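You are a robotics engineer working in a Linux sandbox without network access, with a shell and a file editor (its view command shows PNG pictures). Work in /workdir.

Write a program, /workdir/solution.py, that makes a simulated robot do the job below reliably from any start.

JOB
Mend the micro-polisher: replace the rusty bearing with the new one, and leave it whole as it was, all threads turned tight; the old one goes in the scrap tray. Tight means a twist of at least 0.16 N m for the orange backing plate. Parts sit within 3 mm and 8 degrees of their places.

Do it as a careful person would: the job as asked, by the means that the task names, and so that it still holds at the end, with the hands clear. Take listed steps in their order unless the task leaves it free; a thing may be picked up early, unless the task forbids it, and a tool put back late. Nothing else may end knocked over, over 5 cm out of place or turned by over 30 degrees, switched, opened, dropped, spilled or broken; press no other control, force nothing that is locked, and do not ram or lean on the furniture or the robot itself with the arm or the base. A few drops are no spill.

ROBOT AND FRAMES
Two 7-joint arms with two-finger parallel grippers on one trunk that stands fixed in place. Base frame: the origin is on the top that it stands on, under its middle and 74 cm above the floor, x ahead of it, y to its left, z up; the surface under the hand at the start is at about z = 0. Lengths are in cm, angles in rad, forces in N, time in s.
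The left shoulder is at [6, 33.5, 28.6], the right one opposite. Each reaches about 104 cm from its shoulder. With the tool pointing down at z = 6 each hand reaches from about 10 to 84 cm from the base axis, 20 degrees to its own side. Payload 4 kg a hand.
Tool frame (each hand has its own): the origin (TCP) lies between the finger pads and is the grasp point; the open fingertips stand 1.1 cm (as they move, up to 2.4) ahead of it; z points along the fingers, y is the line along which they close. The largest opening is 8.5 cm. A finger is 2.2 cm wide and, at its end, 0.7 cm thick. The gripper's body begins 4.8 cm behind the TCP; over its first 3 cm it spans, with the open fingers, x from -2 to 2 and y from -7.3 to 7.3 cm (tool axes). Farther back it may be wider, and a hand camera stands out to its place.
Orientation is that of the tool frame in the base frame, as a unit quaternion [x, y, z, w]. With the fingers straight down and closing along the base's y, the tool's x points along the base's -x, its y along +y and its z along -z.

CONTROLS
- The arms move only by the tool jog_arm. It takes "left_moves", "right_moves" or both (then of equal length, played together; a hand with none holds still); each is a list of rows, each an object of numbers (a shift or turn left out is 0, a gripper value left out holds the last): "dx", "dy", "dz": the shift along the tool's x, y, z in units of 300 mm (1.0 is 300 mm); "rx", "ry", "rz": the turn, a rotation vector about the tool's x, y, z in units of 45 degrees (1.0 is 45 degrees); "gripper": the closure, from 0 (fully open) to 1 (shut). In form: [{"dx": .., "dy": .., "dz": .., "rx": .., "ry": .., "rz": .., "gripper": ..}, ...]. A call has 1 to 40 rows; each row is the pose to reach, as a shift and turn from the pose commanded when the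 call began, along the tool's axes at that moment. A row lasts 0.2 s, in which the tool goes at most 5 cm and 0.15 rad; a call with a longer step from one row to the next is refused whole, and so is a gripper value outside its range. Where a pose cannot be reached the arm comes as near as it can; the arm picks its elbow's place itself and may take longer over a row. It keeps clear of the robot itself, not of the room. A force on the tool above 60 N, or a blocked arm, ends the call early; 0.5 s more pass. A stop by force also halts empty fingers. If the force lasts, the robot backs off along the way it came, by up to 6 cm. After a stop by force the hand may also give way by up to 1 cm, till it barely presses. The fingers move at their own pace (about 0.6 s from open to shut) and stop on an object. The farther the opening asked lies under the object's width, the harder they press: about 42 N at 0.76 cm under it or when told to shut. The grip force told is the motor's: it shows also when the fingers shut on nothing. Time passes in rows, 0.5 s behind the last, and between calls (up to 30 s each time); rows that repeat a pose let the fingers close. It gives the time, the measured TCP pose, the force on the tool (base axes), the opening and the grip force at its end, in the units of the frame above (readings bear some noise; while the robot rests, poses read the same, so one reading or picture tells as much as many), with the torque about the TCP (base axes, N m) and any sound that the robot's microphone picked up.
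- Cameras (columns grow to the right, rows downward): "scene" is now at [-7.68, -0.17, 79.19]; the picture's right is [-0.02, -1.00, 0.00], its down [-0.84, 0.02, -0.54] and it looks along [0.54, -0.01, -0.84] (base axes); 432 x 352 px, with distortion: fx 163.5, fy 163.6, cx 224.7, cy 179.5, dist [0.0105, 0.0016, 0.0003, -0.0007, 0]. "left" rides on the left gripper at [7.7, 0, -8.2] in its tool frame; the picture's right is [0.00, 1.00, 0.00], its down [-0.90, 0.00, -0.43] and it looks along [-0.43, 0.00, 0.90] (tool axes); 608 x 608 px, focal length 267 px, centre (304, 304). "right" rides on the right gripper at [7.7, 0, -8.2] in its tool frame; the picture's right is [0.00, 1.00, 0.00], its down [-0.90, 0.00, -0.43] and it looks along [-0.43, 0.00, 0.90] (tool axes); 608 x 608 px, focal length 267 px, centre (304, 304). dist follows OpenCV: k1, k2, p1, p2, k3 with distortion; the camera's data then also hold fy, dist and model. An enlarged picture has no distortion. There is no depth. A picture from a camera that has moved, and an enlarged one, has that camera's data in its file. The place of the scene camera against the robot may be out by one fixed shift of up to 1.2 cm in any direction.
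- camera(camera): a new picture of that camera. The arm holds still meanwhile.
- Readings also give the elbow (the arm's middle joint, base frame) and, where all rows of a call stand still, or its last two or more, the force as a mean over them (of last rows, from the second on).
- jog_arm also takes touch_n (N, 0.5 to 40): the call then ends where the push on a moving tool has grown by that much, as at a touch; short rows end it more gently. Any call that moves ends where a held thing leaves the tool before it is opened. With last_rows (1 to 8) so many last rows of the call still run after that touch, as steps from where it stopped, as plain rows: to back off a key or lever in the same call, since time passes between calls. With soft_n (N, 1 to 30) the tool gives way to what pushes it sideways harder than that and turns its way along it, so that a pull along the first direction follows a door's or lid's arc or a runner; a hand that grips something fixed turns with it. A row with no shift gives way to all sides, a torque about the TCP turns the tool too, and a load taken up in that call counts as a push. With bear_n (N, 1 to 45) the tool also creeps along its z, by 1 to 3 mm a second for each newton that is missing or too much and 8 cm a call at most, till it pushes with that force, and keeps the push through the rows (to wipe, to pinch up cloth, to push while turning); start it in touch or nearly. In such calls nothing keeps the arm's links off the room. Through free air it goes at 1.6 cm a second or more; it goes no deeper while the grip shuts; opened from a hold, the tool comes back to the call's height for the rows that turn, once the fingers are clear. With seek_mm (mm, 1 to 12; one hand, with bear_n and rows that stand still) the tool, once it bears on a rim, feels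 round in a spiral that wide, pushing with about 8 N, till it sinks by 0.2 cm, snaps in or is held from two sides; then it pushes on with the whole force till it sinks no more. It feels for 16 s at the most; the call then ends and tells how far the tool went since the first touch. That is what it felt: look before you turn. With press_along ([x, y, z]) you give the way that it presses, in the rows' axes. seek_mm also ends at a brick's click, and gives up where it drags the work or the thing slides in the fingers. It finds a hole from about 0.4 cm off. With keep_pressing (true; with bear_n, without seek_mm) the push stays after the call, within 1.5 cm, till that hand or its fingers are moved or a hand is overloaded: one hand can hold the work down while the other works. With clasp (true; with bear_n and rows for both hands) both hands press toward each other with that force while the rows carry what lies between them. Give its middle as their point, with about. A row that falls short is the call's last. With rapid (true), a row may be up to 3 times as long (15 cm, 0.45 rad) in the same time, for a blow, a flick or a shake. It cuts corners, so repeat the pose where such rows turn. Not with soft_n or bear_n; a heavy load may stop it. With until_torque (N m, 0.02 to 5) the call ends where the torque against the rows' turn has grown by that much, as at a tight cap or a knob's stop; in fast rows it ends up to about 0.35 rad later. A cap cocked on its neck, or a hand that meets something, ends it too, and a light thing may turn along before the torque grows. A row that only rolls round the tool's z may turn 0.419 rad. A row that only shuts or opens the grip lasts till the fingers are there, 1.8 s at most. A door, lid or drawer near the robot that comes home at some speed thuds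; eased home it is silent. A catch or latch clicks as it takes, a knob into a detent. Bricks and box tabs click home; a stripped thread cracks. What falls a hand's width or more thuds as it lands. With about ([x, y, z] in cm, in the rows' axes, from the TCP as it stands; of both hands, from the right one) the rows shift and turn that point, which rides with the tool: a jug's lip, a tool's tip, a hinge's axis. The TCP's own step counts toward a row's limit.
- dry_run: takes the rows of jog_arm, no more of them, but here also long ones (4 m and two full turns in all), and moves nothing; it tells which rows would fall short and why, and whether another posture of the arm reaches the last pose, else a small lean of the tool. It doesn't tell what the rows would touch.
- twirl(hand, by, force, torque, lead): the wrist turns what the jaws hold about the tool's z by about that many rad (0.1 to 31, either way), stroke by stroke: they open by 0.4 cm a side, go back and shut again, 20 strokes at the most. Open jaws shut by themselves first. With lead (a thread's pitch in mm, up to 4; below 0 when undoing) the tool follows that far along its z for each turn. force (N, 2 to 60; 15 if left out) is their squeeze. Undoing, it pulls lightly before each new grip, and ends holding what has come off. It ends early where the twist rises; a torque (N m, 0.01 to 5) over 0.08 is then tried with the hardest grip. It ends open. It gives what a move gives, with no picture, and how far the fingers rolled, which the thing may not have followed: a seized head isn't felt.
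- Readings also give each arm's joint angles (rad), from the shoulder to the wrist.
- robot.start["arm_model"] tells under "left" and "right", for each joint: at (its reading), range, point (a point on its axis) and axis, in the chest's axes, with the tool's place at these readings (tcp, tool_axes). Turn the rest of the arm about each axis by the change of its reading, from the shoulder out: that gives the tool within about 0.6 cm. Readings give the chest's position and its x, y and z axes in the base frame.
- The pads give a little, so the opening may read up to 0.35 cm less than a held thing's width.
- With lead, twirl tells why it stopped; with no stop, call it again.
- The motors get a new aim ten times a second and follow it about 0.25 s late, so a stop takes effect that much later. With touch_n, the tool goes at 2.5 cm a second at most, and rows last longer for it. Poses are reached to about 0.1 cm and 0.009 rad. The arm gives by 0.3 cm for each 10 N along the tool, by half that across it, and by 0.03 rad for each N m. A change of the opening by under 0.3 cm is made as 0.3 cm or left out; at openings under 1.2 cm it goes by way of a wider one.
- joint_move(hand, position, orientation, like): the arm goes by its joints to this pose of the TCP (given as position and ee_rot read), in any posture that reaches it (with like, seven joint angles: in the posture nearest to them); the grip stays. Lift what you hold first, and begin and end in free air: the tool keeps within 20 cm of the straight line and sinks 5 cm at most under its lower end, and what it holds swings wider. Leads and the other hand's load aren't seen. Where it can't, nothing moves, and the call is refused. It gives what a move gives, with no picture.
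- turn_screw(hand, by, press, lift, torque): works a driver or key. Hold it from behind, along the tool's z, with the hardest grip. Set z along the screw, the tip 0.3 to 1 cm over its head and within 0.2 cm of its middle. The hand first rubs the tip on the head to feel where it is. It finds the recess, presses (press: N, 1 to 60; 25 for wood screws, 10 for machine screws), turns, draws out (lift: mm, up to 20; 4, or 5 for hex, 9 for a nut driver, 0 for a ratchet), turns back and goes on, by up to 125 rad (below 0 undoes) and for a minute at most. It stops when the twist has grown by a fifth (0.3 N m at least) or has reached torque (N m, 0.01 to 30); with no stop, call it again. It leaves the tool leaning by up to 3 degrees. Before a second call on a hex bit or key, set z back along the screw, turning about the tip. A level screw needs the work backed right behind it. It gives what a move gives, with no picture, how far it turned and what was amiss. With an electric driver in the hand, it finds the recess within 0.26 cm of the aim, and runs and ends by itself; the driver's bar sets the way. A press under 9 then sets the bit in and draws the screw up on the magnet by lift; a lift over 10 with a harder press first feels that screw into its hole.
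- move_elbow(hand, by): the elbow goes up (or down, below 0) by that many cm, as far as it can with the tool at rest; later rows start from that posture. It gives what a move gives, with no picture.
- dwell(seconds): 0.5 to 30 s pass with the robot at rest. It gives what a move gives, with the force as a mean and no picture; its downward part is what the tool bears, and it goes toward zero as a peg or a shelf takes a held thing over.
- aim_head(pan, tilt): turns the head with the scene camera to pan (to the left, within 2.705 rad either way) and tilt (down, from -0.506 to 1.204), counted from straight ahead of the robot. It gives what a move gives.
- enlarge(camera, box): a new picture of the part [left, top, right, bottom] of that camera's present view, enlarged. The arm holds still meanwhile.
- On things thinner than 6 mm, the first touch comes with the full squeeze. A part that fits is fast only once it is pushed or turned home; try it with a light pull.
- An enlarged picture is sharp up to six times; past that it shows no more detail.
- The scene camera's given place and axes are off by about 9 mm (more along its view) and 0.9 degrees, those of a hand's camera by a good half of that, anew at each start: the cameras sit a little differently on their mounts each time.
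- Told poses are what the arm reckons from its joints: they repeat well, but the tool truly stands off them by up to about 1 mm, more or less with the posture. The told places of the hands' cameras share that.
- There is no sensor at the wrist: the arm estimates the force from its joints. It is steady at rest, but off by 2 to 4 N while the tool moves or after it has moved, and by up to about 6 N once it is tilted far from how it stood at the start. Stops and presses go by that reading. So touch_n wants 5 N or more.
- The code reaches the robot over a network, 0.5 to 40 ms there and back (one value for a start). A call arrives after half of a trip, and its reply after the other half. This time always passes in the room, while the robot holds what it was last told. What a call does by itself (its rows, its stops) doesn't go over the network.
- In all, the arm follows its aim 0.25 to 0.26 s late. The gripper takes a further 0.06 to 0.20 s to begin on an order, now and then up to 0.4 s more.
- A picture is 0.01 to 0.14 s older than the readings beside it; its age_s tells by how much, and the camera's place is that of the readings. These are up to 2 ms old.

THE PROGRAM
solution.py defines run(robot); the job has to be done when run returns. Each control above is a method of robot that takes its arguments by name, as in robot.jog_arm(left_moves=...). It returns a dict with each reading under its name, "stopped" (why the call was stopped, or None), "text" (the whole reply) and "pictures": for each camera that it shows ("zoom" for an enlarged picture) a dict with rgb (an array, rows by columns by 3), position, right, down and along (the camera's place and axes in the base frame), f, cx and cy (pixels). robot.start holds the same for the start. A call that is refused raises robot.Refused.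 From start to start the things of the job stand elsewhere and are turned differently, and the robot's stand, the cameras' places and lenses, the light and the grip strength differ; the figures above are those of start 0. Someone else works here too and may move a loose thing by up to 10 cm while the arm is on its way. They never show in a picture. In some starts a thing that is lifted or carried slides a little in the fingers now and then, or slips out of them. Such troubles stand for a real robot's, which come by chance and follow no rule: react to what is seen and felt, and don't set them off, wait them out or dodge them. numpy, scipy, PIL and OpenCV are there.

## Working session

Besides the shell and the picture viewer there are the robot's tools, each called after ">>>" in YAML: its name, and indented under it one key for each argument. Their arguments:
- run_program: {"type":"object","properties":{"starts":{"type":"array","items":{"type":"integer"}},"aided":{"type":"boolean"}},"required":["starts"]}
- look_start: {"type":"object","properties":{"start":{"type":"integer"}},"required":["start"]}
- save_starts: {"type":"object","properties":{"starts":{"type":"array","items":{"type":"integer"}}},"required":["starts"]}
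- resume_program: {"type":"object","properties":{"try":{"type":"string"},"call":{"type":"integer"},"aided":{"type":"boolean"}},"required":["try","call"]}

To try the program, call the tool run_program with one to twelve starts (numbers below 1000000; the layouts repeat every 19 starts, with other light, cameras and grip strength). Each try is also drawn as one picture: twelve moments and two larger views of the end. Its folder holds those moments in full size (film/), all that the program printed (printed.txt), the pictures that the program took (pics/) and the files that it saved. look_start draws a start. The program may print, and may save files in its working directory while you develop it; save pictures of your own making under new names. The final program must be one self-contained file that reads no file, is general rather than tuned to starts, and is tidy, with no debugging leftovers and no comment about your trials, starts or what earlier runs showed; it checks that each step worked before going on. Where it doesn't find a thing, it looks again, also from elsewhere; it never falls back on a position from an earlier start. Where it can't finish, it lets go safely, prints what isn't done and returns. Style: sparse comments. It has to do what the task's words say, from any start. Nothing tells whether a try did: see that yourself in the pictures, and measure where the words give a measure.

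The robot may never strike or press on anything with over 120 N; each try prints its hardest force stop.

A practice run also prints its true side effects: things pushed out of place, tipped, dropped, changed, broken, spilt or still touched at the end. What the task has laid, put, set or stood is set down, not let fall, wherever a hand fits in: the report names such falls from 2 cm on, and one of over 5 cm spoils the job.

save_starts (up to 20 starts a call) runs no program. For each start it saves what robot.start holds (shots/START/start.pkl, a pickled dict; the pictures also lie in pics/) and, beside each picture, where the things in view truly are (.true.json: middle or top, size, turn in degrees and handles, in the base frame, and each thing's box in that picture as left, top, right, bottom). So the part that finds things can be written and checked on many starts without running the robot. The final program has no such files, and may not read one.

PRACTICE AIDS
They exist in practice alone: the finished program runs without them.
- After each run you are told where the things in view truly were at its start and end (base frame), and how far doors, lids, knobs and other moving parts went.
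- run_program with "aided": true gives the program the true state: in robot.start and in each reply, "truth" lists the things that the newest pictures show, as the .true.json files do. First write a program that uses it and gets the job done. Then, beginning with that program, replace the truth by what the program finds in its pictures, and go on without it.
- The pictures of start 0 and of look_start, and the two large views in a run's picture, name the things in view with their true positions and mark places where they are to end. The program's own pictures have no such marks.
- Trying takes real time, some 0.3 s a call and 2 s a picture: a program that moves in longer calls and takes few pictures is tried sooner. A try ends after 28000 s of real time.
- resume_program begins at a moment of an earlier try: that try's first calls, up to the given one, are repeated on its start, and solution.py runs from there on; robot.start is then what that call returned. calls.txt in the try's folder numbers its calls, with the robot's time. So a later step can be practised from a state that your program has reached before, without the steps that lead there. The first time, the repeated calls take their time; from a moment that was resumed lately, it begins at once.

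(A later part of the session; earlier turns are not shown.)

>>> run_program:
  starts: [1,0,3]
  aided: true

```text
start 1: the program ran to its end; ended at 287 s after 137 calls; force stops 0; side effects: none; picture: runs/018_start1/film.png
truly, at the start (base frame, cm): micro-polisher middle [40.4, -4.5, 5.8], turned -16.0 degrees; new bearing middle [65.5, -6.2, 1.1], turned 0.0 degrees; bearing cover middle [49.8, -7.2, 6.8], turned -16.0 degrees; blue dust seal middle [49.8, -7.2, 8.0], turned -16.0 degrees; brass counterweight middle [50.3, -7.3, 9.0], turned -16.0 degrees; white spacer middle [49.8, -7.2, 10.0], turned -16.0 degrees; orange backing plate middle [49.8, -7.2, 11.9], turned -16.0 degrees; yellow foam pad middle [49.8, -7.2, 14.2], turned -16.0 degrees; scrap tray top [66.9, 7.6, 0.4], turned 3.0 degrees; polisher leaflet middle [48.3, 28.1, 13.3], turned 0.0 degrees; teal parts tray middle [65.5, -6.2, 0.6], turned 0.0 degrees
truly, at the end (base frame, cm): micro-polisher middle [40.4, -4.5, 5.8], turned -16.0 degrees; new bearing middle [65.5, -6.2, 1.1], turned 0.0 degrees; bearing cover middle [49.8, -7.2, 6.8], turned -16.0 degrees; blue dust seal middle [49.8, -7.2, 8.0], turned -16.0 degrees; brass counterweight middle [50.3, -7.3, 9.0], turned -16.0 degrees; orange backing plate middle [49.8, -7.2, 11.9], turned -16.0 degrees; yellow foam pad middle [49.8, -7.2, 14.2], turned -16.0 degrees; scrap tray top [66.9, 7.6, 0.4], turned 3.0 degrees; garage door section middle [51.1, 57.6, 42.7], turned to -0.0 degrees (shut 0.0, open 95.0); garage door section middle [51.0, 58.3, 88.5], turned to 0.0 degrees (shut 0.0, open 95.0)
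truly, parts that move: garage door section turns from 0 (shut) to 95 (open) degrees: -0 at the start, -0 to -0 on the way, -0 at the end; garage door section turns from 0 (shut) to 95 (open) degrees: -0 at the start, -0 to -0 on the way, -0 at the end; garage door section turns from 0 (shut) to 95 (open) degrees: 0 at the start, 0 to 0 on the way, 0 at the end
Stopped: the polisher could not be held down. Not done: hold the polisher down; take off the foam pad; take off the backing plate; take off the spacer; take off the counterweight; take off the dust seal; take off the bearing cover; take off the rusty bearing; fit the new bearing; fit the bearing cover; fit the dust seal; fit the counterweight; fit the spacer; fit the backing plate; fit the foam pad; leave the rusty bearing in the scrap tray, hands clear.

start 0: the program ran to its end; ended at 298 s after 137 calls; force stops 0; side effects: none; picture: runs/018_start0/film.png
truly, at the start (base frame, cm): micro-polisher middle [37.7, 1.3, 5.8], turned 41.0 degrees; new bearing middle [63.1, -4.7, 1.1], turned -14.0 degrees; bearing cover middle [45.1, 7.8, 6.8], turned 41.0 degrees; blue dust seal middle [45.1, 7.8, 8.0], turned 41.0 degrees; brass counterweight middle [45.5, 8.1, 9.0], turned 41.0 degrees; orange backing plate middle [45.1, 7.8, 11.9], turned 41.0 degrees; yellow foam pad middle [45.1, 7.8, 14.2], turned 41.0 degrees; scrap tray top [63.2, 10.1, 0.4], turned -1.0 degrees; polisher leaflet middle [40.5, 29.1, 13.3], turned -6.0 degrees; garage door section middle [51.1, 57.6, 42.7], turned to -0.0 degrees (shut 0.0, open 95.0); teal parts tray middle [63.1, -4.7, 0.6], turned -14.0 degrees
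truly, at the end (base frame, cm): micro-polisher middle [37.7, 1.3, 5.8], turned 41.0 degrees; new bearing middle [63.1, -4.7, 1.1], turned -14.0 degrees; bearing cover middle [45.1, 7.8, 6.8], turned 41.0 degrees; blue dust seal middle [45.1, 7.8, 8.0], turned 41.0 degrees; brass counterweight middle [45.5, 8.1, 9.0], turned 41.0 degrees; orange backing plate middle [45.1, 7.8, 11.9], turned 41.0 degrees; yellow foam pad middle [45.1, 7.8, 14.2], turned 41.0 degrees; scrap tray top [63.2, 10.1, 0.4], turned -1.0 degrees; garage door section middle [51.1, 57.6, 42.7], turned to -0.0 degrees (shut 0.0, open 95.0); garage door section middle [51.0, 58.3, 88.5], turned to 0.0 degrees (shut 0.0, open 95.0)
truly, parts that move: garage door section turns from 0 (shut) to 95 (open) degrees: -0 at the start, -0 to -0 on the way, -0 at the end; garage door section turns from 0 (shut) to 95 (open) degrees: -0 at the start, -0 to -0 on the way, -0 at the end; garage door section turns from 0 (shut) to 95 (open) degrees: 0 at the start, 0 to 0 on the way, 0 at the end
Stopped: the polisher could not be held down. Not done: hold the polisher down; take off the foam pad; take off the backing plate; take off the spacer; take off the counterweight; take off the dust seal; take off the bearing cover; take off the rusty bearing; fit the new bearing; fit the bearing cover; fit the dust seal; fit the counterweight; fit the spacer; fit the backing plate; fit the foam pad; leave the rusty bearing in the scrap tray, hands clear.

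start 3: the program ran to its end; ended at 353 s after 188 calls; force stops 1, the hardest at 60 N; side effects: none; picture: runs/018_start3/film.png
truly, at the start (base frame, cm): micro-polisher middle [34.0, 18.1, 5.8], turned -66.0 degrees; new bearing middle [23.4, -25.4, 1.1], turned -66.0 degrees; bearing cover middle [38.1, 9.1, 6.8], turned -66.0 degrees; blue dust seal middle [38.1, 9.1, 8.0], turned -66.0 degrees; brass counterweight middle [38.3, 8.7, 9.0], turned -66.0 degrees; orange backing plate middle [38.1, 9.1, 11.9], turned -66.0 degrees; yellow foam pad middle [38.1, 9.1, 14.2], turned -66.0 degrees; scrap tray top [39.5, -22.6, 0.4], turned -99.0 degrees; polisher leaflet middle [58.2, -7.0, 13.3], turned -90.0 degrees; scrap tray middle [39.5, -22.6, 1.2], turned -99.0 degrees; teal parts tray middle [23.4, -25.4, 0.6], turned -66.0 degrees; garage door section middle [87.6, -11.1, 42.7], turned to -0.0 degrees (shut 0.0, open 95.0)
truly, at the end (base frame, cm): micro-polisher middle [32.2, 17.1, 5.8], turned -54.0 degrees; new bearing middle [37.0, -2.0, 0.7], turned -40.0 degrees; bearing cover middle [37.9, 9.1, 6.8], turned -54.0 degrees; blue dust seal middle [37.9, 9.1, 8.0], turned -54.0 degrees; brass counterweight middle [38.2, 8.7, 9.0], turned -50.0 degrees; orange backing plate middle [21.9, 6.8, 1.3], turned 24.0 degrees; yellow foam pad middle [27.0, -2.0, 1.0], turned -66.0 degrees; scrap tray top [39.5, -22.6, 0.4], turned -99.0 degrees
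truly, parts that move: garage door section turns from 0 (shut) to 95 (open) degrees: -0 at the start, -0 to -0 on the way, -0 at the end
Stopped: the polisher could not be held down. Not done: take off the spacer; take off the counterweight; take off the dust seal; take off the bearing cover; take off the rusty bearing; fit the new bearing; fit the bearing cover; fit the dust seal; fit the counterweight; fit the spacer; fit the backing plate; fit the foam pad; leave the rusty bearing in the scrap tray, hands clear.
```

```bash
cd /workdir; ls -la --time-style=full-iso runs/018_start1 runs/018_start3 | cut -c25-100; grep -v "^# plan\|^# cal " runs/018_start1/log.txt | sed -n 22,52p | cut -c1-170; echo; grep -v "^# plan\|^# cal " runs/018_start3/log.txt | sed -n '45,$p' | cut -c1-190 | awk 'NR<60 || NR>88' | head -100
```

```text
t    4096 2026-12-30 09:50:32.565213652 +0000 .
t    4096 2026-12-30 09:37:43.485248191 +0000 ..
t    2687 1970-01-01 00:00:00.000000000 +0000 calls.txt
t    4096 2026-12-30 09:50:32.533213654 +0000 film
t 1544642 1970-01-01 00:00:00.000000000 +0000 film.png
t   15569 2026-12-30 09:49:59.897245233 +0000 log.txt
t    4096 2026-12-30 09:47:06.217862297 +0000 pics
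t     459 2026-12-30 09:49:59.897245233 +0000 printed.txt
t   59841 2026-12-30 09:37:43.072502826 +0000 solution.py



t    4096 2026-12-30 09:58:49.705191326 +0000 .
t    4096 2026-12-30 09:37:43.485248191 +0000 ..
t    3651 1970-01-01 00:00:00.000000000 +0000 calls.txt
t    4096 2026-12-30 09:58:49.653191329 +0000 film
t 1363274 1970-01-01 00:00:00.000000000 +0000 film.png
t   22001 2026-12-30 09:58:26.105192386 +0000 log.txt
t    4096 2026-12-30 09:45:50.875730752 +0000 pics
t     384 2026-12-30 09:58:26.105192386 +0000 printed.txt
t    3758 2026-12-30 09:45:51.345226282 +0000 seen.pkl
t   59841 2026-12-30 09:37:43.491841475 +0000 solution.py
  29 r 55 swing -> [ 47.95 -35.05  58.05] h0.00 j7 0.11 el [ -6 -33  69] F[ 0.9  0.5 -3.2] T-0.13 op 8.51/0 
# calibrated right [ 0.02 -0.28 -0.25] [ 0.01 -0.26 -0.31] [49.85 -7.25] [ 0.23  0.13 -0.22  0.2   0.37 -0.06 -0.32 -0.2  -0.05 -0.14  0.06 -0.7  -0.63  0.01 -0.56 -0.67]
  30 l 57 grip 0.0 -> [47.96 35.03 57.99] h0.01 j7 -0.12 el [-6 33 69] F[1.  1.2 0.1] T-0.33 op 0.00/27 
  31 l 64 swing -> [41.94 -4.77 37.92] h2.84 j7 -2.38 el [12 26 70] F[ 0.8  0.7 -0.8] T-0.21 op 0.00/27 
  32 l 66 n5 -> [41.97 -4.71 19.93] h2.84 j7 -2.15 el [15 19 67] F[-0.2 -0.8  0.3] T-0.03 op 0.00/27 
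  33 l 70 n18 touch=12 -> [42.   -4.76  9.35] h2.84 j7 -1.94 el [17 12 63] F[0.  1.3 0.6] T-0.17 op 0.00/27 
  34 l 73 n11 touch=7 -> [41.98 -4.77  7.93] h2.84 j7 -1.92 el [17 10 62] F[-0.3  1.5  1.3] T-0.11 op 0.00/27 row 11 (left hand): TOUCH by as much as was a
  35 l 74 n3 -> [41.99 -4.77  7.93] h2.84 j7 -1.92 el [17 10 62] F[0.  1.5 0.8] T-0.12 op 0.00/27 
  36 l 76 n5 -> [41.99 -4.77  7.91] h2.84 j7 -1.91 el [17 10 62] F[-2.7  4.8 13.8] T-0.12 op 0.00/28 
  37 l 77 n5 -> [41.99 -4.76  7.89] h2.84 j7 -1.90 el [17 10 62] F[-5.3  7.7 25.2] T-0.12 op 0.00/28 
  38 l 79 n5 -> [41.99 -4.76  7.88] h2.84 j7 -1.90 el [17 10 62] F[-6.5  9.3 31. ] T-0.13 op 0.00/27 
  39 l 80 n5 -> [41.98 -4.76  7.88] h2.84 j7 -1.90 el [17 10 62] F[-7.9 10.8 36.8] T-0.12 op 0.00/28 
  40 l 82 n5 -> [41.98 -4.76  7.88] h2.84 j7 -1.90 el [17 10 62] F[-8.3 11.3 38.6] T-0.12 op 0.00/27 
  41 r 82 grip 8.5 -> [ 47.97 -35.01  58.05] h0.01 j7 0.11 el [ -6 -33  69] F[ 0.9  0.6 -3.2] T-0.14 op 8.51/0  | z7.88 F39
  42 r 83 swing -> [ 47.97 -35.01  58.05] h0.01 j7 0.11 el [ -6 -33  69] F[ 0.9  0.6 -3.1] T-0.14 op 8.51/0  | z7.88 F39
  43 l 86 n10 -> [42.06 -4.85  9.91] h2.84 j7 -1.93 el [17 12 64] F[ 0.   0.7 -0.6] T-0.27 op 0.00/27 
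  44 l 88 n8 -> [42.02 -4.86 37.99] h2.84 j7 -2.37 el [12 26 70] F[ 1.  -0.3 -0.6] T-0.19 op 0.00/28 
  45 l 90 grip 8.5 -> [42.01 -4.89 37.99] h2.84 j7 -2.37 el [12 26 70] F[ 0.8 -0.2 -0.3] T-0.27 op 8.48/0 
  46 l 97 swing -> [47.98 35.01 57.97] h0.00 j7 -0.11 el [-7 33 69] F[0.9 1.9 0.6] T-0.38 op 8.48/0 
  47 l 99 swing -> [41.95 18.   41.96] h-0.30 j7 0.13 el [ 4 35 71] F[-0.6  0.2 -1.3] T-0.06 op 8.48/0 
  48 r 101 swing -> [ 41.98 -18.    42.01] h0.30 j7 -0.13 el [  3 -34  71] F[ 1.3  0.2 -1.7] T0.07 op 8.51/0 
  51 l 103 swing -> [27.97 16.01 41.98] h-0.30 j7 0.56 el [-2 43 69] F[ 1.4 -0.4  0.5] T-0.31 op 8.48/0 
  52 r 105 swing -> [ 27.97 -16.    41.98] h0.30 j7 -0.56 el [ -2 -43  69] F[ 1.2 -1.  -0.9] T0.26 op 8.51/0 
# survey (([49.9, -7.8]), (-0.3081853071795866), np.float32(0.820379)) (([67.5,  7.5]), 0.0, np.float32(0.89501584)) (([66.  , -6.75]), 0.0, np.float32(0.9171648))
  55 l 107 grip 8.5 -> [28.01 16.   41.97] h-0.30 j7 0.56 el [-2 43 69] F[ 1.4 -0.4  0.5] T-0.31 op 8.48/0 
  56 l 110 swing -> [48.   35.01 57.96] h0.01 j7 -0.12 el [-6 33 69] F[0.4 2.2 0.8] T-0.46 op 8.48/0 
  57 r 111 grip 8.5 -> [ 28.   -15.99  41.98] h0.30 j7 -0.56 el [ -2 -43  69] F[ 1.3 -1.  -0.8] T0.23 op 8.51/0 
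  58 r 114 swing -> [ 48.06 -35.05  58.02] h-0.01 j7 0.12 el [ -6 -33  69] F[ 0.7 -0.8 -2. ] T0.10 op 8.51/0 
  59 l 119 grip 0.0 -> [47.98 34.96 57.95] h0.01 j7 -0.12 el [-6 33 69] F[0.4 2.2 0.9] T-0.45 op 0.00/27 
  60 l 127 swing -> [42.   -5.37 37.97] h2.84 j7 -2.40 el [12 25 69] F[0.9 0.7 0.5] T-0.08 op 0.00/28 
  61 l 128 n5 -> [42.07 -5.32 19.89] h2.84 j7 -2.18 el [15 19 67] F[0.3 0.1 0.3] T-0.10 op 0.00/27 

  55 l 96 n7 -> [36.95 -1.99 19.95] h-0.85 j7 -0.12 el [17 17 66] F[ 0.6 -0.8 -0.6] T0.04 op 2.97/34 
  56 l 98 n4 -> [37.02 -2.04  6.99] h-0.85 j7 -0.17 el [21 11 61] F[-0.5  0.6  1.1] T-0.02 op 2.97/33 
  57 l 99 n7 touch=7 -> [37.01 -1.94  3.95] h-0.85 j7 -0.18 el [22 10 60] F[-0.6 -0.6  0.2] T0.02 op 2.97/33 
  58 l 102 n10 touch=5 -> [37.05 -1.96  2.91] h-0.85 j7 -0.19 el [23 10 59] F[-1.3 -0.6  1.9] T0.18 op 2.97/34 row 10 (left hand): TOUCH by as much as was a
  59 l 103 grip 4.5 -> [37.05 -1.96  2.9 ] h-0.85 j7 -0.19 el [23 10 59] F[-1.3 -0.7  1.6] T0.18 op 4.55/0 
  60 l 104 n2 -> [36.97 -1.96  7.01] h-0.85 j7 -0.17 el [21 12 62] F[ 0.1 -0.7  0.2] T0.04 op 4.55/0 
  61 l 106 n8 -> [37.02 -1.85 38.03] h-0.85 j7 -0.08 el [15 20 68] F[-0.1 -0.4 -0.9] T-0.10 op 4.55/0 
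  62 l 108 grip 8.5 -> [37.02 -1.86 38.01] h-0.85 j7 -0.08 el [15 20 68] F[-0.1 -0.4 -0.9] T-0.09 op 8.51/0 
  63 l 112 swing -> [47.98 34.98 58.03] h-0.00 j7 -0.17 el [-6 31 69] F[ 3.2 -3.4  1.9] T0.38 op 8.51/0 
  64 l 113 grip 0.0 -> [47.97 34.99 58.04] h-0.00 j7 -0.17 el [-6 31 69] F[ 3.3 -3.4  1.9] T0.38 op 0.00/28 
  65 l 121 swing -> [33.87 18.44 37.95] h1.99 j7 2.33 el [ 3 34 71] F[-0.3 -1.6  0. ] T0.03 op 0.00/27 
  66 l 123 n5 -> [33.78 18.47 19.98] h1.99 j7 2.29 el [10 33 70] F[ 1.2 -0.5  0.4] T0.09 op 0.00/27 
  67 l 128 n18 touch=12 -> [33.92 18.45  9.22] h1.99 j7 2.25 el [20 30 68] F[ 0.  -1.7 -0.6] T0.14 op 0.00/27 
  68 l 130 n12 touch=7 -> [33.94 18.43  7.82] h1.99 j7 2.24 el [22 29 67] F[-0.2 -1.5  0.7] T0.00 op 0.00/28 row 11 (left hand): TOUCH by as much as was a
  69 l 131 n3 -> [33.94 18.43  7.83] h1.99 j7 2.24 el [22 30 67] F[-0.1 -1.6  0.4] T0.00 op 0.00/27 
  70 l 133 n5 -> [33.94 18.43  7.8 ] h1.99 j7 2.25 el [22 29 67] F[-3.2 -0.3 18.4] T0.03 op 0.00/26 
  71 l 134 n5 -> [33.94 18.42  7.78] h1.99 j7 2.25 el [22 29 67] F[-5.6  0.2 31.6] T0.04 op 0.00/24 
  72 l 136 n5 -> [33.94 18.42  7.77] h1.99 j7 2.25 el [22 29 67] F[-6.6  0.3 37.1] T0.03 op 0.00/24 
  73 l 137 n5 -> [33.95 18.42  7.77] h1.99 j7 2.25 el [22 29 67] F[-7.1  0.5 39.8] T0.04 op 0.00/24 
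  74 r 141 swing -> [38.03  9.12 37.96] h0.42 j7 -0.50 el [ 20 -16  65] F[-3.2  1.3  3.8] T0.17 op 8.51/0  | z7.77 F40
  75 r 142 n5 -> [38.05  9.03 20.01] h0.42 j7 -0.50 el [ 21 -14  63] F[-1.4  2.9  3.5] T0.19 op 8.51/0  | z7.77 F41
  76 r 143 n1 -> [38.07  9.1  18.67] h0.42 j7 -0.50 el [ 21 -14  63] F[-1.4  2.5  1.6] T0.18 op 8.51/0  | z7.77 F40
# mark foam pad [38.15  9.22 15.2 ] yaw 0.0 tilt 0.0 sc 0.55
# inspect 77 foam pad [38.15  9.22 15.2 ] yaw -65.8 tilt 0.0 sc 0.54 err [0.05 0.12 0.  ] true yaw -66.0 tilt 0
# === take off the foam pad
  78 l 144 n3 -> [33.95 18.42  7.77] h1.99 j7 2.25 el [22 29 67] F[-7.1  0.5 39.8] T0.04 op 0.00/24 
  79 r 145 n1 -> [38.06  9.06 20.03] h0.42 j7 -0.50 el [ 21 -14  63] F[-2.6  1.3  1.1] T0.04 op 8.51/0  | z7.77 F40
  80 r 146 n1 -> [38.13  9.29 18.73] h0.42 j7 -0.50 el [ 21 -14  63] F[-0.1  0.7  1.3] T0.12 op 8.51/0  | z7.77 F40
# mark foam pad [38.12  9.21 15.2 ] yaw 0.0 tilt 0.0 sc 0.55
# inspect 81 foam pad [38.12  9.21 15.2 ] yaw -65.8 tilt 0.0 sc 0.54 err [0.02 0.11 0.  ] true yaw -66.0 tilt 0
  82 r 147 grip 6.9 -> [38.12  9.28 18.73] h0.42 j7 -0.50 el [ 21 -14  63] F[0.  0.8 1.2] T0.12 op 6.93/0  | z7.77 F40
  83 r 148 n1 -> [38.16  9.23 16.95] h0.42 j7 -0.50 el [ 22 -13  62] F[-0.2  0.6  2.8] T0.19 op 6.93/0  | z7.77 F40
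  84 r 149 n3 touch=7 -> [38.19  9.15 15.6 ] h0.42 j7 -0.49 el [ 22 -13  62] F[-0.9  0.2  4.5] T0.23 op 6.93/0  | z7.78 F40
  85 r 150 n1 -> [38.2   9.12 15.49] h0.42 j7 -0.49 el [ 22 -13  62] F[ 0.4 -1.1  4.4] T0.19 op 6.93/0  | z7.78 F40
  86 r 151 grip 2.5 -> [38.11  9.2  15.64] h0.42 j7 -0.50 el [ 22 -13  62] F[-1.5 -0.8  5.4] T0.16 op 3.08/14  | z7.77 F40
  87 r 154 n12 -> [38.12  9.23 18.46] h0.42 j7 -0.50 el [ 21 -14  63] F[-2.1 -0.4  1.4] T-0.04 op 3.04/14  | z7.77 F39
  88 r 155 n1 -> [38.15  9.19 20.01] h0.42 j7 -0.50 el [ 21 -14  63] F[-1.5  1.7 -0.4] T0.10 op 3.04/14  | z7.77 F39
  89 r 156 n4 -> [27.   -2.   19.97] h0.42 j7 -0.56 el [ 13 -24  69] F[-2.7  3.   0.8] T0.13 op 3.04/14  | z7.77 F39
  90 r 157 n4 -> [26.99 -2.    6.16] h0.42 j7 -0.58 el [ 19 -15  64] F[-0.5  1.7  1.5] T0.09 op 3.04/14  | z7.77 F40
  91 r 159 n6 touch=7 -> [27.   -2.01  3.22] h0.42 j7 -0.58 el [ 21 -13  63] F[-0.5  2.2  1.2] T0.27 op 3.04/14  | z7.77 F40
  92 r 161 n10 touch=5 -> [27.04 -1.98  2.43] h0.42 j7 -0.58 el [ 21 -13  62] F[-2.8  2.3  2.4] T0.26 op 3.04/14 row 8 (right hand): TOUCH by as much as was a | z7.82 F4
  93 r 162 grip 6.9 -> [27.04 -1.99  2.43] h0.42 j7 -0.58 el [ 21 -13  62] F[-2.8  2.2  2. ] T0.26 op 6.93/0  | z7.82 F4
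  94 r 163 n1 -> [26.99 -1.98  6.28] h0.42 j7 -0.58 el [ 19 -16  65] F[-2.7  2.5 -0.1] T0.11 op 6.93/0  | z7.82 F3
# === take off the backing plate
  95 l 164 n3 -> [33.93 18.43  7.82] h1.99 j7 2.24 el [22 29 67] F[-0.2  0.   2.9] T-0.09 op 0.00/28 
  96 l 166 n5 -> [33.94 18.43  7.79] h1.99 j7 2.25 el [22 29 67] F[-3.3  0.2 19.6] T-0.07 op 0.00/27 
  97 l 168 n5 -> [33.94 18.43  7.77] h1.99 j7 2.25 el [22 29 67] F[-5.6  0.9 32.7] T-0.06 op 0.00/23 
  98 l 169 n5 -> [33.94 18.43  7.77] h1.99 j7 2.25 el [22 29 67] F[-6.5  1.4 38.3] T-0.06 op 0.00/24 
  99 r 170 n4 -> [26.97 -2.01 19.98] h0.42 j7 -0.56 el [ 13 -24  69] F[-2.5  0.7 -0.5] T-0.01 op 6.93/0  | z7.77 F38
 100 r 172 n4 -> [38.14  9.27 19.99] h0.42 j7 -0.51 el [ 21 -14  63] F[-2.   1.9  1. ] T0.09 op 6.93/0  | z7.77 F37
 101 r 172 n1 -> [38.14  9.19 16.76] h0.43 j7 -0.50 el [ 22 -14  62] F[-2.  -1.2  2.5] T0.17 op 6.93/0  | z7.77 F38
# mark backing plate [38.17  9.21 13.2 ] yaw 0.0 tilt 0.0 sc 0.71
# inspect 102 backing plate [38.17  9.21 13.2 ] yaw -65.8 tilt 0.0 sc 0.71 err [ 0.07  0.11 -0.  ] true yaw -66.0 tilt 0
 103 r 174 grip 6.6 -> [38.08  9.24 16.76] h0.43 j7 -0.51 el [ 22 -14  62] F[-1.6  1.4  2.5] T0.18 op 6.60/0  | z7.77 F39
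 104 r 177 n13 -> [38.06  9.19 17.06] h-1.27 j7 -1.98 el [ 17 -10  62] F[-3.3  0.9  0.2] T0.09 op 6.60/0  | z7.77 F38
 105 r 179 n6 touch=7 -> [38.19  9.22 14.19] h-1.27 j7 -1.97 el [18 -9 61] F[-1.8  3.5  2.2] T0.16 op 6.60/0  | z7.77 F38
 106 r 179 n1 -> [38.15  9.21 14.07] h-1.27 j7 -1.97 el [18 -9 61] F[-0.4  3.5  2.9] T0.13 op 6.60/0  | z7.77 F38
 107 r 181 grip 0.0 -> [38.15  9.2  14.09] h-1.27 j7 -1.97 el [18 -9 61] F[0.  3.4 2.8] T0.03 op 5.17/33  | z7.77 F38
 108 r 184 n10 -> [38.13  9.18 14.13] h1.33 j7 0.01 el [ 32 -18  59] F[-1.4  0.5  2.6] T0.02 op 5.17/34  | z7.77 F38
 138 r 244 grip 6.4 -> [38.09  9.15 14.2 ] h1.32 j7 0.10 el [ 29 -17  60] F[-1.9  1.6  2.5] T0.14 op 6.45/0  | z7.29 F-0
 139 r 247 n7 -> [38.08  9.19 14.26] h-1.27 j7 -1.58 el [10  0 55] F[-0.3  2.7  1.2] T0.10 op 6.45/0  | z7.29 F-0
 140 r 249 grip 0.0 -> [38.19  9.21 14.3 ] h-1.28 j7 -1.58 el [10  0 55] F[1.4 4.  4.6] T0.05 op 5.17/34  | z7.29 F-0
 141 r 251 n10 -> [38.26  8.98 14.32] h1.33 j7 0.08 el [ 30 -18  60] F[ 1.3 -1.7  3.7] T0.02 op 5.17/34  | z7.29 F-0
 142 r 253 grip 6.4 -> [38.25  8.97 14.31] h1.34 j7 0.08 el [ 30 -18  60] F[-0.9  2.4 -0.8] T0.05 op 6.40/0  | z7.29 F-0
 143 r 255 n7 -> [38.14  9.22 14.24] h-1.28 j7 -1.44 el [ 7  4 49] F[-0.7  1.2  2.7] T0.11 op 6.40/0  | z7.29 F-1
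 144 r 257 grip 0.0 -> [38.14  9.21 14.4 ] h-1.28 j7 -1.44 el [ 7  4 49] F[-0.3  6.   2.2] T0.07 op 5.13/34  | z7.29 F-1
 145 r 260 n10 -> [38.23  8.92 14.43] h1.32 j7 0.10 el [ 29 -17  60] F[ 0.4 -1.1  5.5] T0.13 op 5.13/34  | z7.30 F-1
 146 r 261 n12 touch=7 -> [38.03  9.02 14.42] h1.32 j7 0.10 el [ 29 -17  60] F[-3.6  0.9  0.8] T0.07 op 5.13/33 row 6 (right hand): TOUCH by as much as was a | z7.29 F-1
 147 r 262 grip 6.4 -> [38.06  9.15 14.48] h1.32 j7 0.10 el [ 29 -17  60] F[-2.6  0.7  2.4] T0.03 op 6.49/0  | z7.29 F-1
 148 r 265 n7 -> [38.06  9.19 14.5 ] h-1.28 j7 -1.58 el [10  0 55] F[-1.3  2.4  2.4] T0.08 op 6.49/0  | z7.29 F0
 149 r 266 n1 -> [38.18  9.15 14.01] h-1.26 j7 -1.57 el [10  0 55] F[-0.6  2.   1.8] T0.15 op 6.49/0  | z7.30 F0
 150 r 268 grip 0.0 -> [38.18  9.15 14.05] h-1.26 j7 -1.57 el [10  0 55] F[-2.8  2.3  2.5] T0.16 op 5.08/33  | z7.29 F0
 151 r 270 n10 -> [38.15  9.21 14.08] h1.34 j7 0.12 el [ 30 -17  60] F[-4.1  2.5  1.9] T0.02 op 5.08/34  | z7.29 F1
 152 r 273 n12 touch=7 -> [38.21  9.18 15.5 ] h1.33 j7 0.12 el [ 29 -17  60] F[-1.7  1.9  0.8] T0.04 op 5.08/34  | z7.29 F1
 153 r 274 n2 -> [38.23  9.22 20.06] h1.33 j7 0.15 el [ 28 -18  61] F[-2.4  1.4  0.5] T0.01 op 5.08/34  | z7.29 F1
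# detour 0.376
 154 r 276 n7 -> [38.19  9.26 20.01] h0.43 j7 -0.64 el [ 25 -17  62] F[-2.7  1.1  1.7] T0.10 op 5.08/34  | z7.29 F1
 155 r 278 n5 -> [22.02  6.83 20.04] h0.43 j7 -0.92 el [ 17 -20  67] F[-0.6  2.   0.2] T0.12 op 5.08/34  | z7.28 F1
 156 r 279 n4 -> [21.89  6.91  7.24] h0.43 j7 -1.02 el [ 20 -13  63] F[-0.5  0.5  1.8] T0.15 op 5.08/34  | z7.29 F1
 157 r 281 n6 touch=7 -> [21.99  6.89  4.28] h0.43 j7 -1.03 el [ 21 -11  61] F[-2.   1.7  2. ] T0.24 op 5.08/34  | z7.29 F1
 158 r 283 n10 touch=5 -> [22.02  6.96  2.97] h0.43 j7 -1.04 el [ 21 -10  60] F[-3.4  2.8  5.5] T0.15 op 5.08/34  | z7.29 F1
 159 r 284 grip 6.7 -> [21.99  6.93  2.82] h0.43 j7 -1.04 el [ 21 -10  60] F[-3.5  3.4  3.2] T0.20 op 6.71/0  | z7.29 F1
 160 r 285 n2 -> [22.04  6.89  7.32] h0.43 j7 -1.01 el [ 20 -13  63] F[-1.9  2.3  0.4] T0.01 op 6.71/0  | z7.29 F1
# === take off the spacer
 161 l 286 n3 -> [35.77 18.75  7.29] h2.05 j7 2.18 el [25 31 66] F[ 0.1 -1.6  1.2] T-0.09 op 0.00/28 
 162 l 288 n5 -> [35.8  18.74  6.55] h2.05 j7 2.17 el [25 31 66] F[-0.4 -0.6 -0.4] T0.14 op 0.00/27 
 163 l 289 n5 -> [35.75 18.75  5.9 ] h2.05 j7 2.17 el [26 31 66] F[-0.4 -0.8  1. ] T0.09 op 0.00/28 
 164 l 291 n5 -> [35.82 18.78  5.35] h2.06 j7 2.16 el [27 31 65] F[ 1.7 -1.   4. ] T0.09 op 0.00/27 
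 165 l 292 n5 -> [36.04 18.91  4.69] h2.06 j7 2.15 el [28 31 65] F[3.  0.5 4. ] T0.10 op 0.00/27 
 166 l 294 n5 -> [36.13 18.91  4.12] h2.06 j7 2.15 el [28 31 64] F[4.2 3.4 7. ] T0.15 op 0.00/27 
 167 r 296 n8 -> [22.09  7.11 38.01] h0.43 j7 -0.86 el [ 14 -23  69] F[-0.3  1.4 -0.3] T0.06 op 6.71/0  | z4.10 F6
 168 r 298 grip 8.5 -> [22.09  7.11 37.99] h0.43 j7 -0.86 el [ 14 -23  69] F[-0.5  0.7 -0.7] T0.07 op 8.51/0  | z4.10 F6
 169 r 301 swing -> [ 47.96 -35.02  58.02] h0.00 j7 0.13 el [ -6 -33  69] F[-1.2  3.1  2.1] T-0.01 op 8.51/0  | z4.07 F5
 170 l 304 n10 -> [35.8  18.74  7.75] h2.05 j7 2.16 el [24 31 67] F[-0.1 -0.5 -0.5] T-0.02 op 0.00/27 
 171 l 306 n8 -> [35.79 18.75 38.02] h2.06 j7 2.32 el [ 6 34 71] F[-0.6 -0.7  0.1] T-0.14 op 0.00/27 
 172 l 308 grip 8.5 -> [35.79 18.73 38.  ] h2.05 j7 2.32 el [ 6 34 71] F[-0.5 -0.6  0.1] T-0.14 op 8.51/0 
 173 l 316 swing -> [47.96 35.01 58.  ] h0.01 j7 -0.17 el [-6 31 69] F[1.  0.4 1.1] T-0.08 op 8.51/0 
 174 l 317 grip 0.0 -> [47.96 35.01 57.98] h0.01 j7 -0.17 el [-6 31 69] F[1.  0.3 1.1] T-0.05 op 0.00/27 
 175 l 325 swing -> [33.99 18.56 37.97] h1.99 j7 2.33 el [ 3 34 71] F[-0.4 -1.6  1.1] T0.13 op 0.00/27 
 176 l 326 n5 -> [33.91 18.57 19.96] h1.99 j7 2.29 el [10 33 71] F[ 0.1 -2.3  0. ] T0.04 op 0.00/27 
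```

```bash
cd /workdir; nproc; grep -v "^#" runs/018_start3/log.txt | awk '$1>=108 && $1<=138' | cut -c1-200; grep "^# [^pc]" runs/018_start3/log.txt | head -20 | cut -c1-200; grep "calibrated" runs/018*/log.txt | cut -c1-200
```

```text
2
 108 r 184 n10 -> [38.13  9.18 14.13] h1.33 j7 0.01 el [ 32 -18  59] F[-1.4  0.5  2.6] T0.02 op 5.17/34  | z7.77 F38
 109 r 185 grip 6.4 -> [38.12  9.18 14.15] h1.33 j7 0.01 el [ 32 -18  59] F[-1.   1.3  2.1] T0.08 op 6.40/0  | z7.77 F38
 110 r 188 n7 -> [38.11  9.32 14.18] h-1.27 j7 -1.47 el [ 8  3 50] F[-1.6  2.6  1.8] T0.17 op 6.40/0  | z7.77 F37
 111 r 189 grip 0.0 -> [38.14  9.24 14.2 ] h-1.27 j7 -1.47 el [ 8  3 51] F[-5.4  1.7  5. ] T0.19 op 5.08/33  | z7.77 F36
 112 r 192 n10 -> [38.1   9.14 14.24] h1.33 j7 0.05 el [ 31 -18  59] F[-4.2  0.7  2.9] T-0.01 op 5.08/34  | z7.77 F37
 113 r 194 grip 6.4 -> [38.09  9.14 14.26] h1.33 j7 0.05 el [ 31 -18  59] F[-1.4  3.2 -0.1] T0.12 op 6.49/0  | z7.77 F37
 114 r 196 n7 -> [38.17  9.3  14.23] h-1.28 j7 -1.45 el [ 7  4 49] F[-0.5  2.6  0.8] T0.12 op 6.49/0  | z7.77 F36
 115 r 197 grip 0.0 -> [38.13  9.29 14.24] h-1.28 j7 -1.45 el [ 7  4 49] F[-2.2  2.   2.6] T0.11 op 5.13/34  | z7.77 F36
 116 r 200 n10 -> [38.12  9.12 14.28] h1.33 j7 0.08 el [ 30 -18  60] F[-5.4 -2.6  4. ] T0.08 op 5.13/34  | z7.77 F36
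 117 r 201 grip 6.4 -> [38.12  9.12 14.3 ] h1.33 j7 0.08 el [ 30 -18  60] F[-0.5  1.   2.4] T0.08 op 6.49/0  | z7.77 F36
 118 r 204 n7 -> [38.14  9.26 14.24] h-1.28 j7 -1.43 el [ 7  4 48] F[1.  3.1 1.5] T0.17 op 6.49/0  | z7.77 F35
 119 r 206 grip 0.0 -> [38.12  9.27 14.27] h-1.28 j7 -1.43 el [ 7  4 48] F[1.1 4.7 0.9] T0.15 op 5.17/34  | z7.77 F35
 120 r 208 n10 -> [38.1   9.11 14.32] h1.33 j7 0.11 el [ 29 -17  60] F[-5.3 -1.4  0.5] T0.02 op 5.17/34  | z7.78 F35
 121 r 210 grip 6.4 -> [38.1   9.11 14.32] h1.33 j7 0.12 el [ 29 -17  60] F[-2.9 -0.1  1.4] T-0.03 op 6.40/0  | z7.77 F35
 122 r 212 n7 -> [36.45  9.1  14.31] h-0.41 j7 -0.94 el [12 -6 60] F[-0.1  1.5  0.8] T0.14 op 6.40/0 row 6 (left hand): the force on the tool pass | z7.22 F-1
 123 r 214 n7 -> [38.08  9.17 14.  ] h-1.28 j7 -1.67 el [12 -3 57] F[-3.1  1.7  0.8] T0.09 op 6.40/0  | z7.30 F-1
 124 r 216 grip 0.0 -> [38.2   9.14 14.07] h-1.27 j7 -1.67 el [12 -3 57] F[0.7 1.4 2.2] T0.02 op 5.19/34  | z7.30 F-1
 125 r 218 n10 -> [38.28  8.95 14.12] h1.33 j7 0.09 el [ 29 -17  60] F[ 1.6 -2.8  2.9] T-0.01 op 5.19/34  | z7.30 F-1
 126 r 220 grip 6.4 -> [38.26  8.92 14.1 ] h1.33 j7 0.09 el [ 29 -17  60] F[-2.8  1.   0.7] T0.10 op 6.40/0  | z7.30 F-1
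 127 r 222 n7 -> [38.09  9.16 14.1 ] h-1.28 j7 -1.43 el [ 7  4 48] F[-3.1  0.5  2.3] T0.14 op 6.40/0  | z7.26 F-0
 128 r 224 grip 0.0 -> [38.21  9.18 14.16] h-1.28 j7 -1.43 el [ 7  4 48] F[2.  3.2 3. ] T0.18 op 5.13/34  | z7.26 F-0
 129 r 227 n10 -> [38.28  9.08 14.19] h1.33 j7 0.10 el [ 29 -17  60] F[-0.3  0.5  1.4] T0.09 op 5.13/34  | z7.27 F-0
 130 r 228 grip 6.4 -> [38.14  9.2  14.09] h1.33 j7 0.11 el [ 29 -17  60] F[-1.9  1.2  1.3] T0.09 op 6.45/0  | z7.26 F-0
 131 r 231 n7 -> [38.14  9.18 14.1 ] h-1.28 j7 -1.58 el [10  0 55] F[-2.6  2.4  2. ] T0.13 op 6.45/0  | z7.32 F-0
 132 r 232 grip 0.0 -> [38.2   9.15 14.16] h-1.28 j7 -1.58 el [10  0 55] F[-0.1  2.5  1.4] T0.24 op 5.17/34  | z7.31 F-0
 133 r 235 n10 -> [38.23  9.04 14.18] h1.33 j7 0.07 el [ 30 -18  60] F[ 1.5  1.9 -0.1] T0.17 op 5.17/34  | z7.29 F-1
 134 r 236 grip 6.4 -> [38.23  9.04 14.18] h1.33 j7 0.07 el [ 30 -18  60] F[-2.3  3.   1.2] T0.14 op 6.40/0  | z7.29 F-0
 135 r 239 n7 -> [38.11  9.31 14.21] h-1.29 j7 -1.44 el [ 7  4 48] F[-3.4  1.8 -0.1] T0.20 op 6.40/0  | z7.29 F-0
 136 r 240 grip 0.0 -> [38.18  9.16 14.25] h-1.29 j7 -1.44 el [ 7  4 48] F[2.2 2.9 2.6] T0.04 op 5.19/34  | z7.29 F-0
 137 r 243 n10 -> [38.24  9.04 14.31] h1.32 j7 0.10 el [ 29 -17  60] F[-0.1  0.8  2.8] T0.00 op 5.19/34  | z7.30 F-0
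 138 r 244 grip 6.4 -> [38.09  9.15 14.2 ] h1.32 j7 0.10 el [ 29 -17  60] F[-1.9  1.6  2.5] T0.14 op 6.45/0  | z7.29 F-0
# === hold the polisher down
# survey (([38.3 ,  9.09]), (-1.1481853071795864), np.float32(0.8148622)) (([ 39.65, -22.85]), 0.0, np.float32(0.9269364)) (([ 23.4 , -25.35]), 0.0, np.float32(0.9398813))
# sight 49 new bearing [ 23.42 -25.37   1.8 ] yaw 0.0 tilt 0.0 sc 0.69 err [ 0.02  0.03 -0.  ] true yaw -66.0 tilt 0
# mark foam pad [38.15  9.22 15.2 ] yaw 0.0 tilt 0.0 sc 0.55
# inspect 77 foam pad [38.15  9.22 15.2 ] yaw -65.8 tilt 0.0 sc 0.54 err [0.05 0.12 0.  ] true yaw -66.0 tilt 0
# === take off the foam pad
# mark foam pad [38.12  9.21 15.2 ] yaw 0.0 tilt 0.0 sc 0.55
# inspect 81 foam pad [38.12  9.21 15.2 ] yaw -65.8 tilt 0.0 sc 0.54 err [0.02 0.11 0.  ] true yaw -66.0 tilt 0
# === take off the backing plate
# mark backing plate [38.17  9.21 13.2 ] yaw 0.0 tilt 0.0 sc 0.71
# inspect 102 backing plate [38.17  9.21 13.2 ] yaw -65.8 tilt 0.0 sc 0.71 err [ 0.07  0.11 -0.  ] true yaw -66.0 tilt 0
# detour 0.376
# === take off the spacer
# TROUBLE Traceback (most recent call last):
runs/018_start0/log.txt:# calibrated left [-0.44 -0.07  0.3 ] [ 0.12 -0.12  0.02] [45.15  7.73] [ 0.34  0.12  0.05 -0.1  -0.36 -0.01  0.06  0.12 -0.18 -0.13 -1.09 -0.17  0.76  0.26 -0.26  0.04]
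runs/018_start1/log.txt:# calibrated right [ 0.02 -0.28 -0.25] [ 0.01 -0.26 -0.31] [49.85 -7.25] [ 0.23  0.13 -0.22  0.2   0.37 -0.06 -0.32 -0.2  -0.05 -0.14  0.06 -0.7  -0.63  0.01 -0.56 -0.67]
runs/018_start3/log.txt:# calibrated right [-0.02 -0.14  0.12] [0.42 0.2  0.17] [38.15  9.22] [-0.23  0.52  0.05 -0.32  0.01 -0.21  0.25 -0.09 -0.09  0.08 -0.05 -0.35  0.31  0.91  0.44  0.38]
runs/018_start3/log.txt:# calibrated left [-0.18 -0.1   0.14] [-0.03  0.08 -0.05] [38.07  9.09] [-0.03  0.   -0.07  0.07  0.03  0.05 -0.11 -0.    0.13 -0.15 -0.46 -0.24  0.36 -0.06  0.18 -0.11]
```

View /workdir/runs/018_start3/film.png

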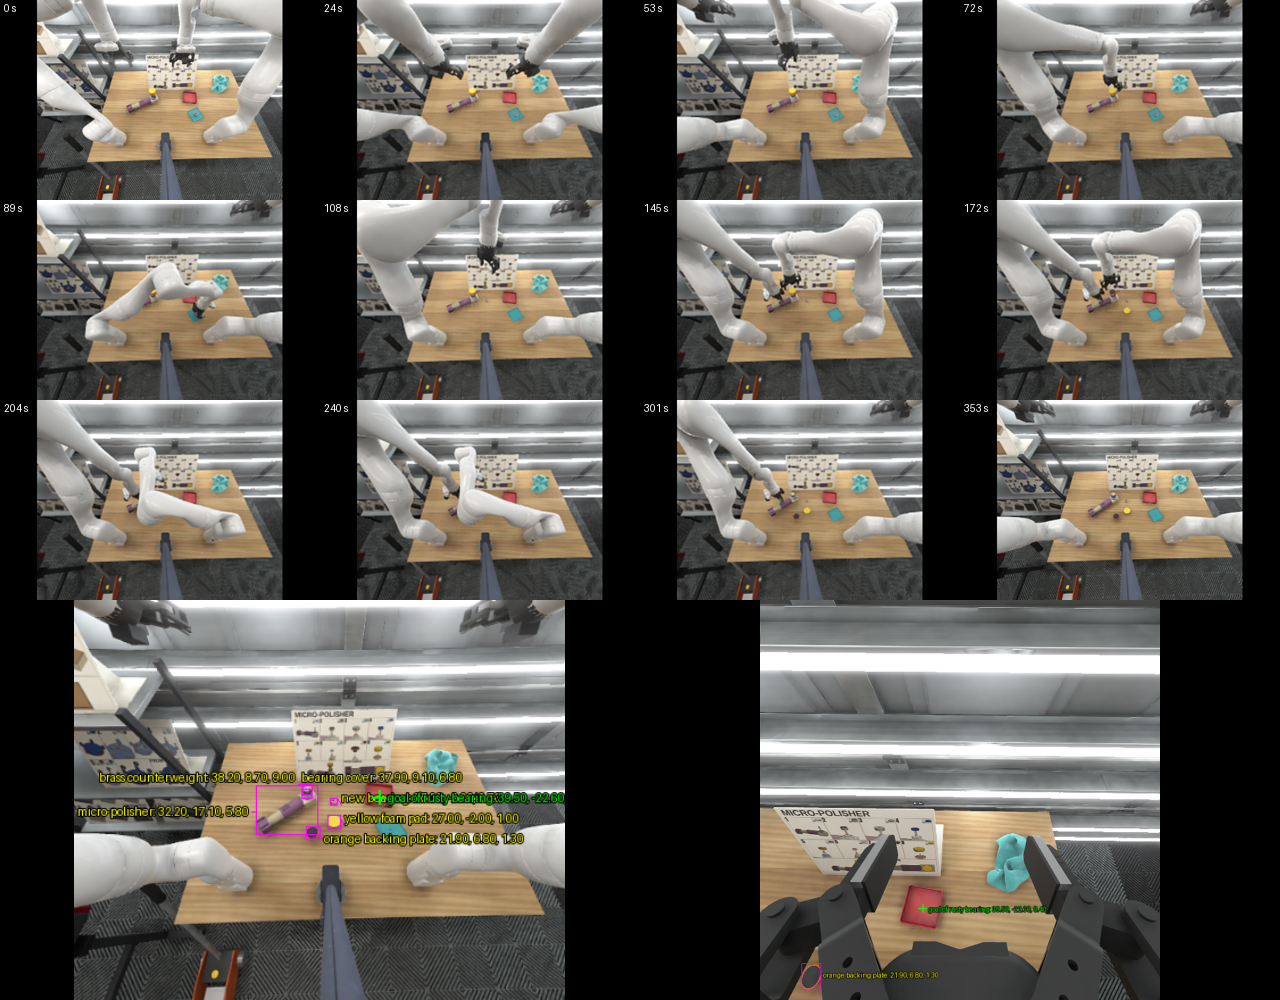

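```bash
cd /workdir; for d in runs/015*; do echo $d $(stat -c %y $d/solution.py | cut -c12-19) $(stat -c %y $d/survey.pkl | cut -c12-19) $(stat -c %y $d/film | cut -c12-19) $(tail -1 $d/calls.txt); done; for d in runs/009* runs/01[0-4]* runs/017*; do echo $d $(stat -c %y $d/solution.py | cut -c12-19) $(stat -c %y $d/film | cut -c12-19) $(tail -1 $d/calls.txt); done; ls --time-style=full-iso -l runs/017_start1/pics/*.png | cut -c45-100 | tail -14
```

```text
runs/015_start0 07:38:54 07:39:16 07:39:24 12 16.4 s camera
runs/015_start1 07:38:57 07:39:18 07:39:25 12 16.1 s camera
runs/015_start10 07:38:29 07:38:55 07:39:02 12 17.6 s camera
runs/015_start11 07:38:06 07:38:34 07:38:44 12 16.1 s camera
runs/015_start13 07:38:06 07:38:31 07:38:39 12 16.0 s camera
runs/015_start14 07:38:04 07:38:37 07:38:47 12 17.7 s camera
runs/015_start15 07:38:06 07:38:34 07:38:44 12 16.5 s camera
runs/015_start2 07:38:57 07:39:18 07:39:25 12 16.6 s camera
runs/015_start3 07:38:31 07:38:58 07:39:04 12 16.4 s camera
runs/015_start4 07:39:00 07:39:23 07:39:30 12 17.0 s camera
runs/015_start7 07:38:35 07:39:02 07:39:09 12 16.3 s camera
runs/015_start8 07:38:29 07:38:58 07:39:05 12 16.6 s camera
runs/009_start1 03:53:32 04:08:43 208 371.5 s enlarge
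runs/010_start1 04:11:21 04:28:34 250 422.9 s enlarge
runs/011_start1 05:08:22 05:21:43 323 509.5 s enlarge
runs/012_start1 05:22:30 05:31:54 332 513.3 s enlarge
runs/013_start1 05:32:38 05:48:19 375 561.8 s dwell
runs/014_start1 05:49:01 06:08:13 440 656.8 s jog_arm
runs/017_start1 07:50:55 08:26:52 207 378.6 s jog_arm
0:00:00.000000000 +0000 runs/017_start1/pics/011_left.pn
0:00:00.000000000 +0000 runs/017_start1/pics/012_right.p
0:00:00.000000000 +0000 runs/017_start1/pics/023_zoom.pn
0:00:00.000000000 +0000 runs/017_start1/pics/025_zoom.pn
0:00:00.000000000 +0000 runs/017_start1/pics/028_zoom.pn
0:00:00.000000000 +0000 runs/017_start1/pics/030_zoom.pn
0:00:00.000000000 +0000 runs/017_start1/pics/032_zoom.pn
0:00:00.000000000 +0000 runs/017_start1/pics/052_zoom.pn
0:00:00.000000000 +0000 runs/017_start1/pics/075_zoom.pn
0:00:00.000000000 +0000 runs/017_start1/pics/146_zoom.pn
0:00:00.000000000 +0000 runs/017_start1/pics/165_zoom.pn
0:00:00.000000000 +0000 runs/017_start1/pics/184_zoom.pn
0:00:00.000000000 +0000 runs/017_start1/pics/203_zoom.pn
0:00:00.000000000 +0000 runs/017_start1/pics/223_zoom.pn
```

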